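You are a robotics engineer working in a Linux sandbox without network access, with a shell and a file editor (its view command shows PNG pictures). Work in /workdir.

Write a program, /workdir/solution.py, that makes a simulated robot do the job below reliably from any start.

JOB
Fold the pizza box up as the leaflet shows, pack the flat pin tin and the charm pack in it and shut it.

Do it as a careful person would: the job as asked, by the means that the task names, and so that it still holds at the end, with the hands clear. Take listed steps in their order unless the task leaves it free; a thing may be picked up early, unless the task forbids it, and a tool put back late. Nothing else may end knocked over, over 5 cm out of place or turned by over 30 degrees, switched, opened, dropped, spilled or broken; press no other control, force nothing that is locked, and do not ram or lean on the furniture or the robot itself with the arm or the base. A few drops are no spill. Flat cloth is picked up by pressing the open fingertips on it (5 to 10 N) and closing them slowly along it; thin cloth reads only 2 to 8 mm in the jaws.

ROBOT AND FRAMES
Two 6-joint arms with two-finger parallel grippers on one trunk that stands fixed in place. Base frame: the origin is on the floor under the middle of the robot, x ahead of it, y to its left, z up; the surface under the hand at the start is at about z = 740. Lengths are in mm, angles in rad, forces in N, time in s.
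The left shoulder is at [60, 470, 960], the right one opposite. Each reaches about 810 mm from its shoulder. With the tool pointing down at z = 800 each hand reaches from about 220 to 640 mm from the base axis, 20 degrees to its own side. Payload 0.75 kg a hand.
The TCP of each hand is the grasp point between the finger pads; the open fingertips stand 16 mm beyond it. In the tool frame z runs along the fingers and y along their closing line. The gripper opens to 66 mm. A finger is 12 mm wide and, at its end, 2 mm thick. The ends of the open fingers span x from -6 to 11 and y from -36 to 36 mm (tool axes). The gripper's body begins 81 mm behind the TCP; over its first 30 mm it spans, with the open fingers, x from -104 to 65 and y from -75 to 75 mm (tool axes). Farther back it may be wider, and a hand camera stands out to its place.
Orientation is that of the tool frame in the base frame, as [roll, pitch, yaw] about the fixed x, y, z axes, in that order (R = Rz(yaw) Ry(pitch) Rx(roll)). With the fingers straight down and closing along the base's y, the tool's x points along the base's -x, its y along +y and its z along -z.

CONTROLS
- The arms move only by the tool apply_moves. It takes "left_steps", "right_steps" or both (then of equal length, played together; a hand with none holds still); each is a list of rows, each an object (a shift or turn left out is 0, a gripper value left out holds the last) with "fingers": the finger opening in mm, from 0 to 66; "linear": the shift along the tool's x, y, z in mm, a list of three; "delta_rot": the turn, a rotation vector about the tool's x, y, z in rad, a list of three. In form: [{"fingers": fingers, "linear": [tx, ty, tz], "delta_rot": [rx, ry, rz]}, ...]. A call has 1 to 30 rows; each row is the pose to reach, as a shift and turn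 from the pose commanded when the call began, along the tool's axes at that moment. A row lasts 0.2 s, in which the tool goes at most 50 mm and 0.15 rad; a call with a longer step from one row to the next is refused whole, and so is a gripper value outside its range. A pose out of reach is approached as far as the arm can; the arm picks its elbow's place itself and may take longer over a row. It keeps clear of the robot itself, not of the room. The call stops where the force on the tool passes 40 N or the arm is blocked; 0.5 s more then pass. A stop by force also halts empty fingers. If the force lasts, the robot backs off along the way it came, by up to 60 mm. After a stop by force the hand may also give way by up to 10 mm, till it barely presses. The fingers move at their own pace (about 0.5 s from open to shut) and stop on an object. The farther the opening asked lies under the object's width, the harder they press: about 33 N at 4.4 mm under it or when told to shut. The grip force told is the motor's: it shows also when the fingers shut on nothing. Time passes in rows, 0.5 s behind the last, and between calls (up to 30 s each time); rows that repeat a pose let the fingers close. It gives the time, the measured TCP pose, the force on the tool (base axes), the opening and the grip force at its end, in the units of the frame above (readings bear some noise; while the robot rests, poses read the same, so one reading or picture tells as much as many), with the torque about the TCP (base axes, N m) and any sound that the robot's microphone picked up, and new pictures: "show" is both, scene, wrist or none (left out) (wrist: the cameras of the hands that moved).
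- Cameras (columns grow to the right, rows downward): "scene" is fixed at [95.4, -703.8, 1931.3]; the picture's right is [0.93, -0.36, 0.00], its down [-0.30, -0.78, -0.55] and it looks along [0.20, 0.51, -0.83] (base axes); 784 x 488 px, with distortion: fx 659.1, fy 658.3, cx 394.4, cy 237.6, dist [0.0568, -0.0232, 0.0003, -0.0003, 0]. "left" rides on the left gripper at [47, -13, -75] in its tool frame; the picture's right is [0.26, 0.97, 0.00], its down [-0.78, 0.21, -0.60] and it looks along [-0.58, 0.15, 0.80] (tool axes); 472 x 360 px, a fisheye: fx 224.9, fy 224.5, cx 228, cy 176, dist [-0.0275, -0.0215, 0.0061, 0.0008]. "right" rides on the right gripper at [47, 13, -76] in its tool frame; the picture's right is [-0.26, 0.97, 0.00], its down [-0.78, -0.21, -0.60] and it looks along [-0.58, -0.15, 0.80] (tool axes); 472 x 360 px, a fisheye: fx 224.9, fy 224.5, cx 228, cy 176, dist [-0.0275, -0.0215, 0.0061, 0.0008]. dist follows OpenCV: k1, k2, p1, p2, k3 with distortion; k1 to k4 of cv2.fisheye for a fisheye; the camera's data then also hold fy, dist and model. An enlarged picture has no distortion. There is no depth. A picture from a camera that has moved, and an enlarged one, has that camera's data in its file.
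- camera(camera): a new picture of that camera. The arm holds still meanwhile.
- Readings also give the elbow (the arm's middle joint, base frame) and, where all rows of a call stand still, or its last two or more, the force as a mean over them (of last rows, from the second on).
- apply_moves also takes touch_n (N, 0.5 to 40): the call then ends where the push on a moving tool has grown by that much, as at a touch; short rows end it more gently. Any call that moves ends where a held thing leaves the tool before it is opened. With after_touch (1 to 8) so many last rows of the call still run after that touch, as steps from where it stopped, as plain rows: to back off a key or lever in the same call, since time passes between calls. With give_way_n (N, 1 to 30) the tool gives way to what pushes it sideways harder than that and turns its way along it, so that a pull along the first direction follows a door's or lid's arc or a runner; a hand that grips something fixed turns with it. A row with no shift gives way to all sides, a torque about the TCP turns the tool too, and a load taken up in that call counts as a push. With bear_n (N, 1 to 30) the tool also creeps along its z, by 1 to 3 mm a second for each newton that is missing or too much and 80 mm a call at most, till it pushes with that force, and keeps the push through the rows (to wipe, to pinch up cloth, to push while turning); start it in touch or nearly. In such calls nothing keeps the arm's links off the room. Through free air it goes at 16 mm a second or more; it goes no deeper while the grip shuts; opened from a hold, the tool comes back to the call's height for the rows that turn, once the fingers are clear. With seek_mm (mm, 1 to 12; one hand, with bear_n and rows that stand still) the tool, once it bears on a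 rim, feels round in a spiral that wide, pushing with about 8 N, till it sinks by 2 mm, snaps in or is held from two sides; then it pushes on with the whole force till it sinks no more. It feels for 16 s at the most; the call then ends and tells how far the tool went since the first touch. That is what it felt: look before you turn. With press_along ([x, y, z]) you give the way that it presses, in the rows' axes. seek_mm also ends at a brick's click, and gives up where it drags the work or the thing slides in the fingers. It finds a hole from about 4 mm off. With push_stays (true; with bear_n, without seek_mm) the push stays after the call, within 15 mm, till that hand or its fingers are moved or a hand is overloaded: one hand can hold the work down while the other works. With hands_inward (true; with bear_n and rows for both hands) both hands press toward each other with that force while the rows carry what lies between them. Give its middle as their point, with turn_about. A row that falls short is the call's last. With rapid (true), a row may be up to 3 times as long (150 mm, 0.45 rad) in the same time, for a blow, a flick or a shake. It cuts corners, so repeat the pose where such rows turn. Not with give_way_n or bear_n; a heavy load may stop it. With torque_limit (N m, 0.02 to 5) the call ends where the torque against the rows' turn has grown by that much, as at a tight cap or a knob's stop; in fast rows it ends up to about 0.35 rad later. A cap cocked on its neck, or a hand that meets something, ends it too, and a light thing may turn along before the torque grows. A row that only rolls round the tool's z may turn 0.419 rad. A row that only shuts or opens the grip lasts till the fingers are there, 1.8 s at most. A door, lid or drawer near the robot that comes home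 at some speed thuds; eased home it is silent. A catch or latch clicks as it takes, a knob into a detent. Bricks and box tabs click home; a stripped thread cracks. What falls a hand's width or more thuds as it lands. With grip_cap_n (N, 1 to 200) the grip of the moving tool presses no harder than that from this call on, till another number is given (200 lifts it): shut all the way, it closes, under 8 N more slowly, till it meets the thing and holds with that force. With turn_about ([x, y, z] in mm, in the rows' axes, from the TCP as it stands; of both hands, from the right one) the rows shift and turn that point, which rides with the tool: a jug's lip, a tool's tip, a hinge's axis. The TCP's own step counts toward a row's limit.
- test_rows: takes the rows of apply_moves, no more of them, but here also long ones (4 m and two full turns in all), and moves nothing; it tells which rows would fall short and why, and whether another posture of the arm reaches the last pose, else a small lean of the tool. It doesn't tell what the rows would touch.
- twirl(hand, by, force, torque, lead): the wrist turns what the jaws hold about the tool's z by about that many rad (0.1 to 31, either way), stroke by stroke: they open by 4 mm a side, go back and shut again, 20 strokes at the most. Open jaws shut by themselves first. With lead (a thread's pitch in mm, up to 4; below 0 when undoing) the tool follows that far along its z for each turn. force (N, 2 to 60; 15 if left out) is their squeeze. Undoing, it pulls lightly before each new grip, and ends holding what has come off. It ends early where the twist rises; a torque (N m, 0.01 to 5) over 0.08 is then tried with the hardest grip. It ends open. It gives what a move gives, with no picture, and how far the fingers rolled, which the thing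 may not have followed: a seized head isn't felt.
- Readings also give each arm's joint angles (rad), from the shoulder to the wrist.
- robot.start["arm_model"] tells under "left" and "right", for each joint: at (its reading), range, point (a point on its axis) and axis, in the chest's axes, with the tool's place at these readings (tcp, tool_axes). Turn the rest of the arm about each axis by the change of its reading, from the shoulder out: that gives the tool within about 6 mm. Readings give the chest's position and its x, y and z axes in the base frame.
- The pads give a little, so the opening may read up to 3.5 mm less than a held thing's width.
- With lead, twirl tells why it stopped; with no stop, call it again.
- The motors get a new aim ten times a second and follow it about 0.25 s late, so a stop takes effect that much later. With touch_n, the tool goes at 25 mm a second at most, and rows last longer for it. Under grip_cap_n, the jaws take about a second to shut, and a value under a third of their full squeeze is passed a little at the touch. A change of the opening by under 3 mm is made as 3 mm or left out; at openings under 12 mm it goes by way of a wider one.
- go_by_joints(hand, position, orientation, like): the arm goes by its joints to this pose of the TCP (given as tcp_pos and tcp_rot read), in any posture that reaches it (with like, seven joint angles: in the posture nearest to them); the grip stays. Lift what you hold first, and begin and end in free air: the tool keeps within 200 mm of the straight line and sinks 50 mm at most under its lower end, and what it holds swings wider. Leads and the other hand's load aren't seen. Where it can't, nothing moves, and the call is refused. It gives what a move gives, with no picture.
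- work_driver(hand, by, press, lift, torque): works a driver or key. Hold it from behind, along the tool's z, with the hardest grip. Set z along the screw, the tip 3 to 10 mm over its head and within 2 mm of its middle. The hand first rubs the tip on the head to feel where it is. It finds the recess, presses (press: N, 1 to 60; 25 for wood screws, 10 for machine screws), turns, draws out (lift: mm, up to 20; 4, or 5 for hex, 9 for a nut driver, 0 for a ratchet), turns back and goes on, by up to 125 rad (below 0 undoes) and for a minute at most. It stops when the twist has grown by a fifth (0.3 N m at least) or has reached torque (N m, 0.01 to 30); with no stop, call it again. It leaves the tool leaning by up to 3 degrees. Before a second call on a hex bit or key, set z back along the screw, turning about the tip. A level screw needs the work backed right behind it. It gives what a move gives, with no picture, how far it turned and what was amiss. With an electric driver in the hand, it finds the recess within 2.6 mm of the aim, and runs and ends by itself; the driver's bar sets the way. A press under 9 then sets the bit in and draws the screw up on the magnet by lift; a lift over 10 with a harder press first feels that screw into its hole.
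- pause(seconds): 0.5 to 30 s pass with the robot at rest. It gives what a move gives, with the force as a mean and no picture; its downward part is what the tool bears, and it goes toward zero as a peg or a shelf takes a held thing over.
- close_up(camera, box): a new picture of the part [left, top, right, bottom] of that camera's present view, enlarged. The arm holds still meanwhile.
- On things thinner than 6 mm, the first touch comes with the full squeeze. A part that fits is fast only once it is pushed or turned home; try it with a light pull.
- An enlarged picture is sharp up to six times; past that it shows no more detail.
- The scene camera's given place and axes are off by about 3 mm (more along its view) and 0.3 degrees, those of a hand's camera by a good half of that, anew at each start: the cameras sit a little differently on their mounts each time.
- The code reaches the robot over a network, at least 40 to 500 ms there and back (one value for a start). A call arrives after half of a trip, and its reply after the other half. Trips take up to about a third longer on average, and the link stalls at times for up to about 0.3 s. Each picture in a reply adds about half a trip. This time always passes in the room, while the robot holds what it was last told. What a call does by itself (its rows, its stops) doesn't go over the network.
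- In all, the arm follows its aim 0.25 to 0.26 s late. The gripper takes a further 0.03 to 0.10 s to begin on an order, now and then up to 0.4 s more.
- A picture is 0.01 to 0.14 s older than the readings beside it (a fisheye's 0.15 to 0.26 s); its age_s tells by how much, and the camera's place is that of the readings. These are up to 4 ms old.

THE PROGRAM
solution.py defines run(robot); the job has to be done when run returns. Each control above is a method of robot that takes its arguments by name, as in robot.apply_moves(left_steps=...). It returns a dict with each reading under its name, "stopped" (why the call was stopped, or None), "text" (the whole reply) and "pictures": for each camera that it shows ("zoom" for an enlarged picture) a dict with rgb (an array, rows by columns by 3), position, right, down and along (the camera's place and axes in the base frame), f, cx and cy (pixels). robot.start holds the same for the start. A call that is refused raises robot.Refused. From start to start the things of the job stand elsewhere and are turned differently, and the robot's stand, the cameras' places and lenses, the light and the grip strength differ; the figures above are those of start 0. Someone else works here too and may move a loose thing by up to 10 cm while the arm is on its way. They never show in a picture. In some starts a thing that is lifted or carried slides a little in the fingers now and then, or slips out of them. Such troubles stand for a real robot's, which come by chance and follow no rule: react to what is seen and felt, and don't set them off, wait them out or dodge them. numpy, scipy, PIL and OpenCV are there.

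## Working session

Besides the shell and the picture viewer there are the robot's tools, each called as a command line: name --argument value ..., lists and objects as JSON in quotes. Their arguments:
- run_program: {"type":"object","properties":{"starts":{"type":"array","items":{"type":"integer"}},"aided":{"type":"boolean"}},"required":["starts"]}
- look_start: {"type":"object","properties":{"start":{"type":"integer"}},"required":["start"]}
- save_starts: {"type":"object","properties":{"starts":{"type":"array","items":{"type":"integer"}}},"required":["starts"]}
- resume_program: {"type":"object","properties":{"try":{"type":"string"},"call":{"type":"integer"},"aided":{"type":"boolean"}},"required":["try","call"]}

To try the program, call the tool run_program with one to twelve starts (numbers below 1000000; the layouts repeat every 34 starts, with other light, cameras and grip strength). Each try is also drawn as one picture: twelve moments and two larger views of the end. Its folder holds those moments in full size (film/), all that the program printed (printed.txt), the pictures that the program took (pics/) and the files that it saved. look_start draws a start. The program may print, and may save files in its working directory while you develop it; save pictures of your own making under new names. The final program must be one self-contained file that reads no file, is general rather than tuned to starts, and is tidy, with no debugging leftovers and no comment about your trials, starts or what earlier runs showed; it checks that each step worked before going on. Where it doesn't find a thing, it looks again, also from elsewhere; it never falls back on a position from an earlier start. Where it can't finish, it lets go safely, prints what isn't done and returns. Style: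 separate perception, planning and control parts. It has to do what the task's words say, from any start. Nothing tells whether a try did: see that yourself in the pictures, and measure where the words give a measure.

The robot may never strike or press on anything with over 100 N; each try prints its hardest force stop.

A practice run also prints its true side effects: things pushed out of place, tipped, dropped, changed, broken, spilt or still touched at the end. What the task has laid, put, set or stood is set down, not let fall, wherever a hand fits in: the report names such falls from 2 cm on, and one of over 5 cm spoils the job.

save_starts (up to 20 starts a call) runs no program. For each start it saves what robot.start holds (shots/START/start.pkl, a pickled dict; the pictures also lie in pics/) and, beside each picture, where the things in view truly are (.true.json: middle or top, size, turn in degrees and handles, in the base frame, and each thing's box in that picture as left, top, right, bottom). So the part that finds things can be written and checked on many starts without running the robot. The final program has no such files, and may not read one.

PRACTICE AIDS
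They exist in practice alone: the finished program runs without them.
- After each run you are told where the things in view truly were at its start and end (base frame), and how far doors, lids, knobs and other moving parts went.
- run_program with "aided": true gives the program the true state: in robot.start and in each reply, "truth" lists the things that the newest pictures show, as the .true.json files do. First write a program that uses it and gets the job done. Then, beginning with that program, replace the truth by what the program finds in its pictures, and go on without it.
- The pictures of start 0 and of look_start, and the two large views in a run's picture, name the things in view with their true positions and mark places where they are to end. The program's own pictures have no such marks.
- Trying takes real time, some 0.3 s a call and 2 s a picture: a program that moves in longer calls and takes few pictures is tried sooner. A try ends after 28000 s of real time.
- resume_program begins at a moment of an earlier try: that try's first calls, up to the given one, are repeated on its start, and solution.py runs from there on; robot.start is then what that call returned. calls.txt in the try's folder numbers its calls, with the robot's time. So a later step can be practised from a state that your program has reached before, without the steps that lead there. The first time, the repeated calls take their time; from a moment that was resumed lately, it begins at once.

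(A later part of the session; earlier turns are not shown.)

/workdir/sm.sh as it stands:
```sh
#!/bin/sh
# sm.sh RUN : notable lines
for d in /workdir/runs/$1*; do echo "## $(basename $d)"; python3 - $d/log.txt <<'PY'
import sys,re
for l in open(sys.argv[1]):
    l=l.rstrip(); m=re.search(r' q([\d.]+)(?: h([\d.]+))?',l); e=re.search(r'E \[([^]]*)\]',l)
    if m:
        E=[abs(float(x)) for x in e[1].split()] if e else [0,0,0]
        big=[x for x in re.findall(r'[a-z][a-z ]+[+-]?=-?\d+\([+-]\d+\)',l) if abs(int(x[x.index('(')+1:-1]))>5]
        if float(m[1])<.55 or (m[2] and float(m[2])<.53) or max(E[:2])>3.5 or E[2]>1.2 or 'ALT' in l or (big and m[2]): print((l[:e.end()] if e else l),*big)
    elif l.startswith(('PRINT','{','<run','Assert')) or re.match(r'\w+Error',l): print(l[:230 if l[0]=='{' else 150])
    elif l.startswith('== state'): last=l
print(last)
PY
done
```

run_program --starts '[10,4,8,18,28,30]' --aided true

```text
start 10: the program ran to its end; ended at 771 s after 384 calls; force stops 2, the hardest at 42 N; side effects: none; picture: runs/095_start10/film.png
truly, at the start (base frame, mm): pizza box middle [390.0, -90.0, 741.0], turned 180.0 degrees; flat pin tin middle [307.0, 198.0, 756.0], turned -19.0 degrees; pizza box inside top [390.0, -92.0, 743.0], turned 180.0 degrees; charm pack middle [332.0, 289.0, 756.0], turned -10.0 degrees; pizza box left side middle [506.0, -90.0, 741.0], turned to 0.0 degrees (shut 90.0, open 0.0); pizza box back wall middle [390.0, -212.0, 741.0], turned to -0.0 degrees (shut 90.0, open 0.0); pizza box right side middle [274.0, -90.0, 741.0], turned to 0.0 degrees (shut 90.0, open 0.0); pizza box front wall middle [390.0, 31.0, 741.0], turned to -0.0 degrees (shut 90.0, open 0.0); pizza box left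 back ear middle [506.0, -211.0, 741.0], turned to 0.0 degrees (shut 90.0, open 0.0); pizza box inner wall middle [390.0, 86.0, 741.0], turned to 0.0 degrees (shut 90.0, open 0.0); notions board middle [320.0, 243.0, 744.0], turned -15.0 degrees; pizza box right back ear middle [274.0, -211.0, 741.0], turned to 0.0 degrees (shut 90.0, open 0.0); pizza box wall top middle [390.0, 59.0, 741.0], turned to -0.0 degrees (shut 90.0, open 0.0); pizza box left front ear middle [506.0, 32.0, 741.0], turned to -0.0 degrees (shut 90.0, open 0.0); pizza box right front ear middle [274.0, 32.0, 741.0], turned to -0.0 degrees (shut 90.0, open 0.0); pizza box lid middle [390.0, -328.0, 741.0], turned to 0.0 degrees (shut 90.0, open 0.0)
truly, at the end (base frame, mm): pizza box middle [310.0, -298.0, 741.0], turned -145.0 degrees; flat pin tin middle [284.0, -364.0, 751.0], turned -62.0 degrees; pizza box inside top [311.0, -299.0, 743.0], turned -145.0 degrees; charm pack middle [348.0, -334.0, 751.0], turned -49.0 degrees; pizza box lid flap middle [453.0, -505.0, 923.0], turned to 60.7 degrees (shut 90.0, open 0.0); pizza box lid middle [423.0, -462.0, 834.0], turned to 21.0 degrees (shut 90.0, open 0.0); pizza box wall top middle [256.0, -221.0, 791.0], turned to 89.8 degrees (shut 90.0, open 0.0); pizza box front wall middle [255.0, -218.0, 766.0], turned to 89.4 degrees (shut 90.0, open 0.0); pizza box right lid wing middle [344.0, -501.0, 849.0], turned to 89.9 degrees (shut 90.0, open 0.0); pizza box inner wall middle [259.0, -224.0, 766.0], turned to 89.4 degrees (shut 90.0, open 0.0); pizza box left lid wing middle [487.0, -403.0, 849.0], turned to 93.8 degrees (shut 90.0, open 0.0); pizza box right side middle [234.0, -350.0, 766.0], turned to 89.2 degrees (shut 90.0, open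 0.0); pizza box back wall middle [377.0, -395.0, 753.0], turned to 28.4 degrees (shut 90.0, open 0.0); pizza box left side middle [385.0, -246.0, 766.0], turned to 89.2 degrees (shut 90.0, open 0.0); pizza box right back ear middle [311.0, -413.0, 766.0], turned to 84.7 degrees (shut 90.0, open 0.0); pizza box left back ear middle [417.0, -340.0, 766.0], turned to 85.8 degrees (shut 90.0, open 0.0)
truly, parts that move: pizza box left side turns from 90 (shut) to 0 (open) degrees: 0 at the start, 0 to 144 on the way, 89.2 at the end; pizza box back wall turns from 90 (shut) to 0 (open) degrees: -0 at the start, -0.2 to 69.8 on the way, 28.4 at the end; pizza box right side turns from 90 (shut) to 0 (open) degrees: 0 at the start, 0 to 148.2 on the way, 89.2 at the end; pizza box front wall turns from 90 (shut) to 0 (open) degrees: -0 at the start, -0 to 90 on the way, 89.4 at the end; pizza box left back ear turns from 90 (shut) to 0 (open) degrees: 0 at the start, -16 to 162.9 on the way, 85.8 at the end; pizza box inner wall turns from 90 (shut) to 0 (open) degrees: 0 at the start, 0 to 109.8 on the way, 89.4 at the end; pizza box right back ear turns from 90 (shut) to 0 (open) degrees: 0 at the start, -26.9 to 160.2 on the way, 84.7 at the end; pizza box wall top turns from 90 (shut) to 0 (open) degrees: -0 at the start, -0 to 98 on the way, 89.8 at the end
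Trying again to shut the lid: stopped in row 13 (right hand): the force on the tool passed its limit at 42 N (
Trying again to shut the lid: stopped in row 8 (left hand): the force on the tool passed its limit at 40 N (th
Trying again to shut the lid: no posture reaches the place
Trying again to shut the lid: no posture reaches the place
chieve
    raise Unfinished(what)
<run_path>.Unfinished: shut the lid

start 4: the program ran to its end; ended at 719 s after 339 calls; force stops 0; side effects: none; picture: runs/095_start4/film.png
truly, at the start (base frame, mm): pizza box middle [490.0, -40.0, 741.0], turned 180.0 degrees; flat pin tin middle [386.0, 271.0, 756.0], turned -85.0 degrees; pizza box inside top [490.0, -42.0, 743.0], turned 180.0 degrees; charm pack middle [479.0, 286.0, 756.0], turned -76.0 degrees; notions board middle [432.0, 279.0, 744.0], turned -81.0 degrees; pizza box right side middle [374.0, -40.0, 741.0], turned to 0.0 degrees (shut 90.0, open 0.0); pizza box right front ear middle [374.0, 82.0, 741.0], turned to -0.0 degrees (shut 90.0, open 0.0); pizza box right back ear middle [374.0, -161.0, 741.0], turned to 0.0 degrees (shut 90.0, open 0.0); pizza box inner wall middle [490.0, 136.0, 741.0], turned to 0.0 degrees (shut 90.0, open 0.0); pizza box wall top middle [490.0, 109.0, 741.0], turned to -0.0 degrees (shut 90.0, open 0.0); pizza box front wall middle [490.0, 81.0, 741.0], turned to -0.0 degrees (shut 90.0, open 0.0); pizza box back wall middle [490.0, -162.0, 741.0], turned to -0.0 degrees (shut 90.0, open 0.0); pizza box right lid wing middle [384.0, -281.0, 741.0], turned to 0.0 degrees (shut 90.0, open 0.0); pizza box left front ear middle [606.0, 82.0, 741.0], turned to -0.0 degrees (shut 90.0, open 0.0); pizza box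 lid middle [490.0, -278.0, 741.0], turned to 0.0 degrees (shut 90.0, open 0.0)
truly, at the end (base frame, mm): notions board middle [432.0, 278.0, 744.0], turned -81.0 degrees; pizza box wall top middle [402.0, 48.0, 790.0], turned to 94.0 degrees (shut 90.0, open 0.0); pizza box front wall middle [402.0, 52.0, 766.0], turned to 89.4 degrees (shut 90.0, open 0.0); pizza box inner wall middle [402.0, 45.0, 766.0], turned to 85.2 degrees (shut 90.0, open 0.0); pizza box lid middle [405.0, -52.0, 789.0], turned to 93.6 degrees (shut 90.0, open 0.0); pizza box right side middle [313.0, -47.0, 766.0], turned to 89.7 degrees (shut 90.0, open 0.0); pizza box right lid wing middle [318.0, -51.0, 769.0], turned to 90.0 degrees (shut 90.0, open 0.0); pizza box back wall middle [407.0, -143.0, 766.0], turned to 87.5 degrees (shut 90.0, open 0.0); pizza box left side middle [496.0, -43.0, 766.0], turned to 90.1 degrees (shut 90.0, open 0.0)
truly, parts that move: pizza box right side turns from 90 (shut) to 0 (open) degrees: 0 at the start, 0 to 145.3 on the way, 89.7 at the end; pizza box right front ear turns from 90 (shut) to 0 (open) degrees: -0 at the start, -17.9 to 160.6 on the way, 89.6 at the end; pizza box right back ear turns from 90 (shut) to 0 (open) degrees: 0 at the start, -18.1 to 160.5 on the way, 89.4 at the end; pizza box inner wall turns from 90 (shut) to 0 (open) degrees: 0 at the start, 0 to 109.3 on the way, 85.2 at the end; pizza box wall top turns from 90 (shut) to 0 (open) degrees: -0 at the start, -0 to 98.2 on the way, 94 at the end; pizza box front wall turns from 90 (shut) to 0 (open) degrees: -0 at the start, -0 to 90.5 on the way, 89.4 at the end; pizza box back wall turns from 90 (shut) to 0 (open) degrees: -0 at the start, -0 to 90.5 on the way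, 87.5 at the end; pizza box right lid wing turns from 90 (shut) to 0 (open) degrees: 0 at the start, 0 to 166.9 on the way, 90 at the end

start 8: the program ran to its end; ended at 812 s after 379 calls; force stops 0; side effects: none; picture: runs/095_start8/film.png
truly, at the start (base frame, mm): pizza box middle [390.0, -140.0, 741.0], turned 180.0 degrees; flat pin tin middle [430.0, 236.0, 756.0], turned 176.0 degrees; pizza box inside top [390.0, -142.0, 743.0], turned 180.0 degrees; charm pack middle [430.0, 142.0, 756.0], turned -175.0 degrees; pizza box right side middle [274.0, -140.0, 741.0], turned to 0.0 degrees (shut 90.0, open 0.0); pizza box right back ear middle [274.0, -261.0, 741.0], turned to 0.0 degrees (shut 90.0, open 0.0); pizza box right front ear middle [274.0, -18.0, 741.0], turned to -0.0 degrees (shut 90.0, open 0.0); pizza box back wall middle [390.0, -262.0, 741.0], turned to -0.0 degrees (shut 90.0, open 0.0); pizza box front wall middle [390.0, -19.0, 741.0], turned to -0.0 degrees (shut 90.0, open 0.0); pizza box inner wall middle [390.0, 36.0, 741.0], turned to 0.0 degrees (shut 90.0, open 0.0); notions board middle [430.0, 189.0, 744.0], turned -180.0 degrees; pizza box wall top middle [390.0, 9.0, 741.0], turned to -0.0 degrees (shut 90.0, open 0.0); pizza box left side middle [506.0, -140.0, 741.0], turned to 0.0 degrees (shut 90.0, open 0.0); pizza box left back ear middle [506.0, -261.0, 741.0], turned to 0.0 degrees (shut 90.0, open 0.0); pizza box left front ear middle [506.0, -18.0, 741.0], turned to -0.0 degrees (shut 90.0, open 0.0); pizza box right lid wing middle [284.0, -381.0, 741.0], turned to 0.0 degrees (shut 90.0, open 0.0)
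truly, at the end (base frame, mm): notions board middle [430.0, 189.0, 744.0], turned -180.0 degrees; pizza box wall top middle [403.0, 56.0, 790.0], turned to 93.9 degrees (shut 90.0, open 0.0); pizza box front wall middle [403.0, 60.0, 766.0], turned to 89.4 degrees (shut 90.0, open 0.0); pizza box inner wall middle [403.0, 53.0, 766.0], turned to 85.3 degrees (shut 90.0, open 0.0); pizza box lid flap middle [403.0, 48.0, 770.0], turned to 86.9 degrees (shut 90.0, open 0.0); pizza box lid middle [402.0, -44.0, 790.0], turned to 92.8 degrees (shut 90.0, open 0.0); pizza box right side middle [310.0, -35.0, 766.0], turned to 89.7 degrees (shut 90.0, open 0.0); pizza box right lid wing middle [314.0, -39.0, 771.0], turned to 89.1 degrees (shut 90.0, open 0.0); pizza box back wall middle [400.0, -135.0, 766.0], turned to 87.4 degrees (shut 90.0, open 0.0); pizza box left side middle [493.0, -39.0, 766.0], turned to 90.1 degrees (shut 90.0, open 0.0); pizza box leaflet middle [755.0, -213.0, 873.0], turned -87.0 degrees
truly, parts that move: pizza box right side turns from 90 (shut) to 0 (open) degrees: 0 at the start, 0 to 147.6 on the way, 89.7 at the end; pizza box right back ear turns from 90 (shut) to 0 (open) degrees: 0 at the start, -24.9 to 160 on the way, 90 at the end; pizza box right front ear turns from 90 (shut) to 0 (open) degrees: -0 at the start, -24.7 to 163.5 on the way, 89.6 at the end; pizza box back wall turns from 90 (shut) to 0 (open) degrees: -0 at the start, -0 to 90.5 on the way, 87.4 at the end; pizza box front wall turns from 90 (shut) to 0 (open) degrees: -0 at the start, -0 to 90.5 on the way, 89.4 at the end; pizza box inner wall turns from 90 (shut) to 0 (open) degrees: 0 at the start, 0 to 109.5 on the way, 85.3 at the end; pizza box wall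 top turns from 90 (shut) to 0 (open) degrees: -0 at the start, -0 to 97.9 on the way, 93.9 at the end; pizza box left side turns from 90 (shut) to 0 (open) degrees: 0 at the start, 0 to 146.5 on the way, 90.1 at the end
Trying again to pack the flat pin tin: a finger came down on the flat pin tin

start 18: the program ran to its end; ended at 749 s after 381 calls; force stops 1, the hardest at 40 N; side effects: none; picture: runs/095_start18/film.png
truly, at the start (base frame, mm): pizza box middle [390.0, -140.0, 741.0], turned 180.0 degrees; flat pin tin middle [393.0, 244.0, 756.0], turned 137.0 degrees; pizza box inside top [390.0, -142.0, 743.0], turned 180.0 degrees; charm pack middle [334.0, 171.0, 756.0], turned 146.0 degrees; pizza box inner wall middle [390.0, 36.0, 741.0], turned to 0.0 degrees (shut 90.0, open 0.0); notions board middle [364.0, 207.0, 744.0], turned 141.0 degrees; pizza box wall top middle [390.0, 9.0, 741.0], turned to -0.0 degrees (shut 90.0, open 0.0); pizza box right side middle [274.0, -140.0, 741.0], turned to 0.0 degrees (shut 90.0, open 0.0); pizza box front wall middle [390.0, -19.0, 741.0], turned to -0.0 degrees (shut 90.0, open 0.0); pizza box right front ear middle [274.0, -18.0, 741.0], turned to -0.0 degrees (shut 90.0, open 0.0); pizza box right back ear middle [274.0, -261.0, 741.0], turned to 0.0 degrees (shut 90.0, open 0.0); pizza box back wall middle [390.0, -262.0, 741.0], turned to -0.0 degrees (shut 90.0, open 0.0); pizza box left front ear middle [506.0, -18.0, 741.0], turned to -0.0 degrees (shut 90.0, open 0.0); pizza box left side middle [506.0, -140.0, 741.0], turned to 0.0 degrees (shut 90.0, open 0.0); pizza box left back ear middle [506.0, -261.0, 741.0], turned to 0.0 degrees (shut 90.0, open 0.0);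 pizza box right lid wing middle [284.0, -381.0, 741.0], turned to 0.0 degrees (shut 90.0, open 0.0)
truly, at the end (base frame, mm): pizza box middle [284.0, 55.0, 747.0], turned -171.0 degrees; flat pin tin middle [225.0, 6.0, 754.0], turned 99.0 degrees; pizza box inside top [284.0, 54.0, 749.0], turned -171.0 degrees; charm pack middle [280.0, -4.0, 753.0], turned 99.0 degrees; notions board middle [361.0, 219.0, 744.0], turned 141.0 degrees; pizza box wall top middle [270.0, 145.0, 802.0], turned to 89.3 degrees (shut 90.0, open 0.0); pizza box front wall middle [270.0, 149.0, 778.0], turned to 89.4 degrees (shut 90.0, open 0.0); pizza box inner wall middle [271.0, 142.0, 777.0], turned to 89.9 degrees (shut 90.0, open 0.0); pizza box left side middle [375.0, 68.0, 772.0], turned to 89.1 degrees (shut 90.0, open 0.0); pizza box lid flap middle [321.0, -178.0, 939.0], turned to 54.8 degrees (shut 90.0, open 0.0); pizza box left back ear middle [363.0, -30.0, 766.0], turned to 85.3 degrees (shut 90.0, open 0.0); pizza box right side middle [194.0, 40.0, 772.0], turned to 89.1 degrees (shut 90.0, open 0.0); pizza box lid middle [313.0, -131.0, 846.0], turned to 16.5 degrees (shut 90.0, open 0.0); pizza box back wall middle [302.0, -59.0, 757.0], turned to 41.0 degrees (shut 90.0, open 0.0); pizza box left lid wing middle [396.0, -105.0, 860.0], turned to 94.1 degrees (shut 90.0, open 0.0); pizza box right back ear middle [235.0, -50.0, 766.0], turned to 85.3 degrees (shut 90.0, open 0.0)
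truly, parts that move: pizza box inner wall turns from 90 (shut) to 0 (open) degrees: 0 at the start, 0 to 110.9 on the way, 89.9 at the end; pizza box wall top turns from 90 (shut) to 0 (open) degrees: -0 at the start, -0 to 93.7 on the way, 89.3 at the end; pizza box right side turns from 90 (shut) to 0 (open) degrees: 0 at the start, 0 to 144.7 on the way, 89.1 at the end; pizza box front wall turns from 90 (shut) to 0 (open) degrees: -0 at the start, -0 to 90.5 on the way, 89.4 at the end; pizza box right front ear turns from 90 (shut) to 0 (open) degrees: -0 at the start, -16.9 to 159.5 on the way, 89.6 at the end; pizza box right back ear turns from 90 (shut) to 0 (open) degrees: 0 at the start, -17 to 159.3 on the way, 85.3 at the end; pizza box back wall turns from 90 (shut) to 0 (open) degrees: -0 at the start, -0.5 to 90.5 on the way, 41 at the end; pizza box left front ear turns from 90 (shut) to 0 (open) degrees: -0 at the start, -19.2 to 164.8 on the way, 89.6 at the end
Trying again to fold the front wall and latch it: stopped in row 18 (left hand): the force on the tool passed 
Trying again to shut the lid: the box does not look as it should
w
    assert BAD[0]<6,'lost'
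           ^^^^^^^^
AssertionError: lost

start 28: the program ran to its end; ended at 902 s after 397 calls; force stops 0; side effects: none; picture: runs/095_start28/film.png
truly, at the start (base frame, mm): pizza box middle [490.0, -40.0, 741.0], turned 180.0 degrees; flat pin tin middle [548.0, 324.0, 756.0], turned 93.0 degrees; pizza box inside top [490.0, -42.0, 743.0], turned 180.0 degrees; charm pack middle [455.0, 312.0, 756.0], turned 102.0 degrees; pizza box right side middle [374.0, -40.0, 741.0], turned to 0.0 degrees (shut 90.0, open 0.0); pizza box right back ear middle [374.0, -161.0, 741.0], turned to 0.0 degrees (shut 90.0, open 0.0); pizza box right front ear middle [374.0, 82.0, 741.0], turned to -0.0 degrees (shut 90.0, open 0.0); pizza box back wall middle [490.0, -162.0, 741.0], turned to -0.0 degrees (shut 90.0, open 0.0); pizza box front wall middle [490.0, 81.0, 741.0], turned to -0.0 degrees (shut 90.0, open 0.0); pizza box wall top middle [490.0, 109.0, 741.0], turned to -0.0 degrees (shut 90.0, open 0.0); pizza box right lid wing middle [384.0, -281.0, 741.0], turned to 0.0 degrees (shut 90.0, open 0.0); pizza box inner wall middle [490.0, 136.0, 741.0], turned to 0.0 degrees (shut 90.0, open 0.0); pizza box left side middle [606.0, -40.0, 741.0], turned to 0.0 degrees (shut 90.0, open 0.0); pizza box lid middle [490.0, -278.0, 741.0], turned to 0.0 degrees (shut 90.0, open 0.0); pizza box left back ear middle [606.0, -161.0, 741.0], turned to 0.0 degrees (shut 90.0, open 0.0); pizza box left front ear middle [606.0, 82.0, 741.0], turned to -0.0 degrees (shut 90.0, open 0.0)
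truly, at the end (base frame, mm): pizza box wall top middle [402.0, 54.0, 790.0], turned to 91.4 degrees (shut 90.0, open 0.0); pizza box front wall middle [402.0, 58.0, 766.0], turned to 89.4 degrees (shut 90.0, open 0.0); notions board middle [501.0, 318.0, 744.0], turned 97.0 degrees; pizza box inner wall middle [402.0, 51.0, 766.0], turned to 87.7 degrees (shut 90.0, open 0.0); pizza box lid flap middle [402.0, 46.0, 769.0], turned to 86.7 degrees (shut 90.0, open 0.0); pizza box lid middle [403.0, -46.0, 790.0], turned to 92.9 degrees (shut 90.0, open 0.0); pizza box right side middle [311.0, -41.0, 766.0], turned to 89.3 degrees (shut 90.0, open 0.0); pizza box right lid wing middle [316.0, -44.0, 771.0], turned to 89.6 degrees (shut 90.0, open 0.0); pizza box left side middle [495.0, -38.0, 766.0], turned to 89.9 degrees (shut 90.0, open 0.0); pizza box back wall middle [405.0, -137.0, 766.0], turned to 87.5 degrees (shut 90.0, open 0.0)
truly, parts that move: pizza box right side turns from 90 (shut) to 0 (open) degrees: 0 at the start, -0.2 to 148.2 on the way, 89.3 at the end; pizza box right back ear turns from 90 (shut) to 0 (open) degrees: 0 at the start, -27.1 to 162.4 on the way, 89.4 at the end; pizza box right front ear turns from 90 (shut) to 0 (open) degrees: -0 at the start, -26.8 to 162.1 on the way, 89.6 at the end; pizza box back wall turns from 90 (shut) to 0 (open) degrees: -0 at the start, -0.1 to 90.5 on the way, 87.5 at the end; pizza box front wall turns from 90 (shut) to 0 (open) degrees: -0 at the start, -0 to 90.5 on the way, 89.4 at the end; pizza box wall top turns from 90 (shut) to 0 (open) degrees: -0 at the start, -0.1 to 97.8 on the way, 91.4 at the end; pizza box right lid wing turns from 90 (shut) to 0 (open) degrees: 0 at the start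, 0 to 165.5 on the way, 89.6 at the end; pizza box inner wall turns from 90 (shut) to 0 (open) degrees: 0 at the start, 0 to 110 on the way, 87.7 at the end

start 30: the program ran to its end; ended at 914 s after 452 calls; force stops 4, the hardest at 40 N; side effects: none; picture: runs/095_start30/film.png
truly, at the start (base frame, mm): pizza box middle [390.0, 10.0, 741.0], turned 180.0 degrees; flat pin tin middle [351.0, 332.0, 756.0], turned -80.0 degrees; pizza box inside top [390.0, 8.0, 743.0], turned 180.0 degrees; charm pack middle [442.0, 355.0, 756.0], turned -71.0 degrees; notions board middle [397.0, 344.0, 744.0], turned -76.0 degrees; pizza box right side middle [274.0, 10.0, 741.0], turned to 0.0 degrees (shut 90.0, open 0.0); pizza box back wall middle [390.0, -112.0, 741.0], turned to -0.0 degrees (shut 90.0, open 0.0); pizza box right back ear middle [274.0, -111.0, 741.0], turned to 0.0 degrees (shut 90.0, open 0.0); pizza box left side middle [506.0, 10.0, 741.0], turned to 0.0 degrees (shut 90.0, open 0.0); pizza box front wall middle [390.0, 131.0, 741.0], turned to -0.0 degrees (shut 90.0, open 0.0); pizza box left back ear middle [506.0, -111.0, 741.0], turned to 0.0 degrees (shut 90.0, open 0.0); pizza box right front ear middle [274.0, 132.0, 741.0], turned to -0.0 degrees (shut 90.0, open 0.0); pizza box wall top middle [390.0, 159.0, 741.0], turned to -0.0 degrees (shut 90.0, open 0.0); pizza box inner wall middle [390.0, 186.0, 741.0], turned to 0.0 degrees (shut 90.0, open 0.0); pizza box lid middle [390.0, -228.0, 741.0], turned to 0.0 degrees (shut 90.0, open 0.0); pizza box right lid wing middle [284.0, -231.0, 741.0], turned to 0.0 degrees (shut 90.0, open 0.0)
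truly, at the end (base frame, mm): pizza box middle [433.0, -22.0, 741.0], turned 178.0 degrees; flat pin tin middle [398.0, -33.0, 751.0], turned -97.0 degrees; pizza box inside top [432.0, -23.0, 743.0], turned 178.0 degrees; charm pack middle [471.0, -41.0, 751.0], turned -93.0 degrees; pizza box lid flap middle [420.0, -342.0, 831.0], turned to 60.5 degrees (shut 90.0, open 0.0); pizza box wall top middle [436.0, 72.0, 791.0], turned to 88.8 degrees (shut 90.0, open 0.0); notions board middle [399.0, 341.0, 744.0], turned -75.0 degrees; pizza box front wall middle [436.0, 75.0, 766.0], turned to 89.4 degrees (shut 90.0, open 0.0); pizza box inner wall middle [436.0, 68.0, 767.0], turned to 90.4 degrees (shut 90.0, open 0.0); pizza box right lid wing middle [337.0, -246.0, 800.0], turned to 91.4 degrees (shut 90.0, open 0.0); pizza box lid middle [423.0, -253.0, 780.0], turned to 10.5 degrees (shut 90.0, open 0.0); pizza box left lid wing middle [509.0, -253.0, 800.0], turned to 94.3 degrees (shut 90.0, open 0.0); pizza box right side middle [341.0, -18.0, 766.0], turned to 89.2 degrees (shut 90.0, open 0.0); pizza box left side middle [524.0, -25.0, 766.0], turned to 89.2 degrees (shut 90.0, open 0.0); pizza box back wall middle [428.0, -143.0, 745.0], turned to 9.3 degrees (shut 90.0, open 0.0); pizza box right back ear middle [364.0, -115.0, 766.0], turned to 85.0 degrees (shut 90.0, open 0.0)
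truly, parts that move: pizza box right side turns from 90 (shut) to 0 (open) degrees: 0 at the start, -0.4 to 147 on the way, 89.2 at the end; pizza box back wall turns from 90 (shut) to 0 (open) degrees: -0 at the start, -0.4 to 65.4 on the way, 9.3 at the end; pizza box right back ear turns from 90 (shut) to 0 (open) degrees: 0 at the start, -23.6 to 162.8 on the way, 85 at the end; pizza box left side turns from 90 (shut) to 0 (open) degrees: 0 at the start, 0 to 147.5 on the way, 89.2 at the end; pizza box front wall turns from 90 (shut) to 0 (open) degrees: -0 at the start, -0 to 90.5 on the way, 89.4 at the end; pizza box left back ear turns from 90 (shut) to 0 (open) degrees: 0 at the start, -24.3 to 160.1 on the way, 83.5 at the end; pizza box right front ear turns from 90 (shut) to 0 (open) degrees: -0 at the start, -23.4 to 163.2 on the way, 89.6 at the end; pizza box wall top turns from 90 (shut) to 0 (open) degrees: -0 at the start, -0.1 to 98.2 on the way, 88.8 at the end
Trying again to fold the front wall and latch it: the strip did not roll over
Trying again to pack the charm pack: the jaws missed the charm pack
Trying again to shut the lid: stopped in row 12 (right hand): the force on the tool passed its limit at 40 N (
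Trying again to shut the lid: stopped in row 12 (right hand): the force on the tool passed its limit at 40 N (
Trying again to shut the lid: stopped in row 12 (right hand): the force on the tool passed its limit at 40 N (
Trying again to shut the lid: stopped in row 12 (right hand): the force on the tool passed its limit at 40 N (
chieve
    raise Unfinished(what)
<run_path>.Unfinished: shut the lid
```

```bash
cd /workdir && ./sm.sh 095
```

```text
## 095_start10
  #156 S34 lift l n270 q0.75 h0.33 T [ 390. -101.] -3.5 E [ 1.5  0.2 -0.4]
  #186 S40 latch l n417 q0.75 h0.97 T [388. -97.] -1.9 E [ 2.8  0.9 -0.5] front ear-=90(-6)
  #201 S44 press_wall l n321 q0.71 h1.00 T [ 404. -107.] -1.4 E [ 0.3  0.8 -0.4] front ear-=90(-6)
  #294 S62 raise_lid l n329 q0.76 h0.77 T [403. -76.] 0.7 E [ 1.1 36.5 -0.9] back wall=68(-47)
PRINT Trying again to shut the lid: stopped in row 13 (right hand): the force on the tool passed its limit at 42 N (the readings are from after the st
  #345 S73 lower_lid l n194 q0.48 T [419.  46.] -0.0 E [ -7.7 -76.   -0. ] back wall=68(+22) lid=54(+16)
PRINT Trying again to shut the lid: stopped in row 8 (left hand): the force on the tool passed its limit at 40 N (the readings are from after the stop
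  #355 S74 take_stock l n352 q0.10 h0.19 T [ 310. -298.] 34.6 E [101.5 267.6 -34.7] back wall=55(+35) lid=42(+28)
  #357 S75 take_stock r n177 q0.32 h0.32 ALT T [ 310. -298.] 34.6 E [101.5 267.6 -34.7] back wall=55(+35) lid=42(+28)
  #360 S76 take_stock l n139 q0.10 h0.22 T [ 310. -298.] 34.6 E [-46.3 191.7 -31.8] back wall=55(+35) lid=42(+28)
  #362 S77 take_stock r n83 q0.41 h0.43 ALT T [ 310. -298.] 34.6 E [-46.3 191.7 -31.8] back wall=55(+35) lid=42(+28)
  #368 S80 take_stock l n422 q0.57 h0.59 ALT T [ 310. -298.] 34.6 E [ 3.5 -0.5 -0.2] lid=42(+6)
PRINT Trying again to shut the lid: no posture reaches the place
  #376 S82 take_stock l n514 q0.65 h0.56 ALT T [ 310. -298.] 34.6 E [ 0.6  1.7 -0.3]
PRINT Trying again to shut the lid: no posture reaches the place
  #382 S84 take_stock l n515 q0.67 h0.52 T [ 310. -298.] 34.6 E [ 0.7  0.9 -0.3]
<run_path>.Unfinished: shut the lid
== state pack_things at call 316 clock 654.4
## 095_start18
  #7 S0 calibrate l n375 q0.82 T [ 390. -141.] -0.0 E [4.6 2.9 0.1]
  #10 S1 calibrate l n363 q0.85 T [ 390. -141.] -0.0 E [4.5 3.3 0.5]
  #13 S2 calibrate l n261 q0.80 T [ 390. -141.] 0.0 E [ 4.3  3.  -0.1]
  #17 S3 calibrate r n372 q0.78 T [ 390. -140.] 0.1 E [ 4.3 -0.9 -0.1]
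  #20 S4 calibrate r n324 q0.84 T [ 390. -141.] -0.0 E [ 4.4 -0.8  0. ]
  #23 S5 calibrate r n204 q0.79 T [ 390. -141.] 0.0 E [ 4.3 -0.7  0.3]
  #52 S12 crease_far r n160 q0.76 h0.69 ALT T [ 395. -115.] 0.6 E [ 1.7 -0.7 -0.2] side+=10(+18)
PRINT Trying again to fold the front wall and latch it: stopped in row 18 (left hand): the force on the tool passed its limit at 40 N (the readings ar
  #187 S40 take_stock l n342 q0.77 h0.76 ALT T [ 392. -118.] -0.1 E [ 0.2  1.8 -0.5] wall top=53(-9) inner wall=5(+35)
  #189 S41 take_stock r n541 q0.74 h0.74 ALT T [ 392. -118.] -0.1 E [ 0.2  0.2 -0.2] wall top=53(-7) inner wall=5(+6)
  #201 S44 sweep l n341 q0.73 h0.82 T [ 393. -117.] -0.1 E [-0.7  0.8 -0.3] inner wall=5(+6)
  #214 S46 latch l n415 q0.74 h0.82 T [ 391. -116.] 0.3 E [ 0.2  0.2 -0.6] front ear-=90(-7)
  #221 S48 press_wall l n296 q0.69 h1.00 T [ 391. -116.] 0.3 E [-1.1  1.4 -0.5] front ear-=90(-6)
  #314 S66 raise_lid l n322 q0.80 h0.87 T [400. -78.] -0.2 E [-0.2 34.   0.1] back wall=63(-43)
  #348 S74 lower_lid l n235 q0.19 T [355.  -1.] 9.4 E [ 46.3 -42.7  -9.6] lid=25(+44)
  #367 S76 tuck_flap l n426 q0.16 h0.20 T [285.  51.] 9.0 E [116.2 -95.   -9.2] back wall=44(+6) lid=18(+36)
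  #370 S77 tuck_flap l n531 q0.15 h0.19 T [285.  51.] 9.0 E [116.3 -95.1  -9.2] back wall=44(+6) lid=18(+36)
  #373 S78 tuck_flap l n397 q0.14 h0.24 T [285.  51.] 9.0 E [116.3 -95.1  -9.2] back wall=44(+6) lid=18(+36)
PRINT Trying again to shut the lid: the box does not look as it should
  #379 S79 take_stock l n523 q0.15 h0.18 T [285.  52.] 8.8 E [116.2 -95.8  -8.9] back wall=41(+9) lid=16(+38)
  #381 S80 take_stock r n219 q0.26 h0.27 T [285.  52.] 8.7 E [116.3 -95.9  -8.9] back wall=41(+9) lid=16(+38)
<run_path>.Stopped: the box does not look as it should
AssertionError: lost
== state pack_things at call 336 clock 659.5
## 095_start28
  #71 S16 sweep r n257 q0.59 h0.57 ALT T [ 403. -104.] -4.7 E [-0.4  2.7 -0.4]
  #74 S17 sweep r n328 q0.59 h0.42 ALT T [ 403. -104.] -4.5 E [ 0.9 -0.2  0.2]
  #77 S18 sweep r n329 q0.61 h0.64 ALT T [ 403. -104.] -4.7 E [-2.2 -2.1 -0.1]
  #90 S20 sweep r n254 q0.54 h0.62 T [ 401. -105.] -5.9 E [-0.1  2.2  0.1] front ear+=-14(+6)
  #198 S44 lift l n272 q0.78 h0.74 ALT T [ 413. -107.] -3.1 E [-1.9  0.4 -0.1]
  #228 S50 latch l n410 q0.72 h0.82 T [ 411. -104.] -1.3 E [-1.6  0.  -0.2] front ear-=90(-6)
  #251 S56 lift_edge r n161 q0.46 T [410. -55.] -0.3 E [-3.1  2.1  0.1]
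  #259 S57 lift r n445 q0.64 h0.49 T [410. -55.] -0.1 E [-2.4  0.4  0.1]
  #262 S58 lift r n474 q0.59 h0.49 T [410. -55.] -0.1 E [-1.9 -0.5  0.1]
  #265 S59 lift r n446 q0.59 h0.45 T [410. -55.] -0.1 E [-3.5  0.7  0. ]
  #336 S72 raise_lid l n332 q0.71 h0.71 T [405. -76.] -1.7 E [-2.3 34.   0.7] back wall=65(-44)
  #370 S80 lower_lid l n185 q0.51 T [402. -38.] 1.6 E [-0.6 -4.8 -2.3]
{'side-': 90, 'side+': 90, 'front ear-': 90, 'front ear+': 90, 'back ear-': 87, 'back ear+': 89, 'front wall': 89, 'wall top': 90, 'inner wall': 90, 'back wall': 90, 'lid': 91, 'wing-': 94, 'wing+': 97, 'flap': 87}
== state finish at call 397 clock 900.9
## 095_start30
  #7 S0 calibrate l n352 q0.76 T [390.   9.] -0.0 E [-2.1  3.9 -0. ]
  #162 S35 lift l n276 q0.78 h0.50 T [ 406. -106.] -3.1 E [ 0.3 -1.4 -0.1]
PRINT Trying again to fold the front wall and latch it: the strip did not roll over
  #191 S41 take_stock l n404 q0.74 h0.83 ALT T [ 404. -106.] -2.4 E [0.5 0.7 0. ] wall top=56(-15) inner wall=16(+22)
  #193 S42 take_stock r n548 q0.74 h0.68 T [ 404. -106.] -2.4 E [ 0.4  0.7 -0.1] wall top=56(-15) inner wall=16(+21)
  #200 S44 roll_over l n183 q0.71 T [ 405. -105.] -2.5 E [ 0.7 -5.3  0.1] wall top=56(-23) inner wall=16(+28)
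  #252 S53 twist r n414 q0.69 h0.50 T [408. -52.] -1.7 E [0.8 0.4 0.1]
  #271 S56 twist r n419 q0.73 h0.39 T [407. -52.] -2.0 E [ 0.7 -0.1 -0.2]
  #274 S57 twist r n471 q0.68 h0.26 T [407. -52.] -1.9 E [ 1.3 -0.7 -0. ]
  #277 S58 twist r n431 q0.77 h0.58 ALT T [407. -52.] -1.9 E [-0.6 -0.1 -0. ] flap=60(-6)
  #285 S60 sweep r n422 q0.79 h0.75 T [403. -53.] -4.9 E [ 1.1 -0.2  0.1] flap=60(-6)
  #309 S65 raise_lid l n316 q0.81 h0.91 T [405. -80.] -2.7 E [ 0.6 29.5  0.8] back wall=65(-45)
PRINT Trying again to pack the charm pack: the jaws missed the charm pack
PRINT Trying again to shut the lid: stopped in row 12 (right hand): the force on the tool passed its limit at 40 N (the readings are from after the st
  #366 S78 take_stock l n470 q0.82 h0.78 ALT T [420. -30.] -2.2 E [-1.3 -0.2  0. ] back wall=10(-6) lid=11(+8)
PRINT Trying again to shut the lid: stopped in row 12 (right hand): the force on the tool passed its limit at 40 N (the readings are from after the st
  #398 S85 take_stock l n437 q0.68 h0.79 T [428. -22.] -1.6 E [ -2.9 -10.3   0.3]
PRINT Trying again to shut the lid: stopped in row 12 (right hand): the force on the tool passed its limit at 40 N (the readings are from after the st
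PRINT Trying again to shut the lid: stopped in row 12 (right hand): the force on the tool passed its limit at 40 N (the readings are from after the st
  #450 S95 take_stock l n445 q0.84 h0.87 T [432. -22.] -2.3 E [-3.7 -1.4  0.1]
<run_path>.Unfinished: shut the lid
== state pack_things at call 351 clock 733.9
## 095_start4
  #13 S2 calibrate l n239 q0.87 T [490. -41.] 0.0 E [-1.6 -4.1 -0.6]
  #17 S3 calibrate r n375 q0.73 T [490. -40.] 0.1 E [-1.5 -4.6 -0.6]
  #20 S4 calibrate r n336 q0.76 T [490. -41.] -0.0 E [-1.3 -4.2 -0.3]
  #23 S5 calibrate r n212 q0.76 T [490. -41.] 0.0 E [-1.1 -4.2 -0.1]
  #57 S13 drag r n302 q0.54 T [ 408. -101.] -0.7 E [-0.1  1.  -0.3]
  #162 S35 lift l n269 q0.78 h0.52 T [ 412. -106.] -0.5 E [-1.1 -0.1 -0.1]
  #189 S40 latch l n413 q0.71 h0.77 T [ 411. -104.] 1.2 E [-0.6 -0.2 -0.2] front ear-=90(-7)
  #196 S42 press_wall l n325 q0.73 h0.99 T [ 411. -103.] 1.2 E [-1.6  0.8 -0.2] front ear-=90(-6)
  #212 S46 lift_edge r n155 q0.51 T [406. -48.] 2.1 E [-1.2  1.5 -0.2]
  #220 S47 lift r n442 q0.58 h0.43 T [406. -48.] 2.2 E [-0.4  0.6 -0.2]
  #270 S57 raise_lid r n344 q0.63 T [405. -45.] 1.8 E [-4.6 10.1  1.1]
{'side-': 90, 'side+': 90, 'front ear-': 90, 'front ear+': 90, 'back ear-': 85, 'back ear+': 88, 'front wall': 89, 'wall top': 90, 'inner wall': 90, 'back wall': 90, 'lid': 91, 'wing-': 93, 'wing+': 96, 'flap': 87}
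== state finish at call 339 clock 718.4
## 095_start8
  #49 S11 crease_far r n135 q0.79 h0.81 ALT T [ 399. -118.] 0.4 E [2.5 1.6 0.2] side+=-0(+86)
  #52 S12 crease_far r n274 q0.76 h0.79 ALT T [ 399. -118.] 0.6 E [ 3.1  1.6 -0.5]
  #67 S15 crease_far r n163 q0.69 h0.67 T [ 399. -118.] 0.3 E [ 1.1  1.4 -0. ] lid=6(-6)
  #75 S17 sweep r n199 q0.53 T [ 399. -118.] 0.3 E [-0.   2.2  0.2]
  #172 S37 lift l n270 q0.76 h0.48 T [ 394. -118.] -1.1 E [ 0.5 -0.2 -0. ]
  #202 S43 latch l n422 q0.68 h0.89 T [ 397. -115.] 0.1 E [ 1.7  0.2 -0.2] front ear-=90(-6)
  #233 S50 lift r n437 q0.65 h0.52 T [406. -55.] 0.6 E [ 1.4 -0.7 -0.3]
  #294 S62 raise_lid r n349 q0.58 T [404. -41.] -1.5 E [-0.2  6.6  0.1]
PRINT Trying again to pack the flat pin tin: a finger came down on the flat pin tin
{'side-': 90, 'side+': 90, 'front ear-': 90, 'front ear+': 90, 'back ear-': 86, 'back ear+': 88, 'front wall': 89, 'wall top': 90, 'inner wall': 90, 'back wall': 89, 'lid': 92, 'wing-': 91, 'wing+': 91, 'flap': 87}
== state finish at call 379 clock 810.8
```

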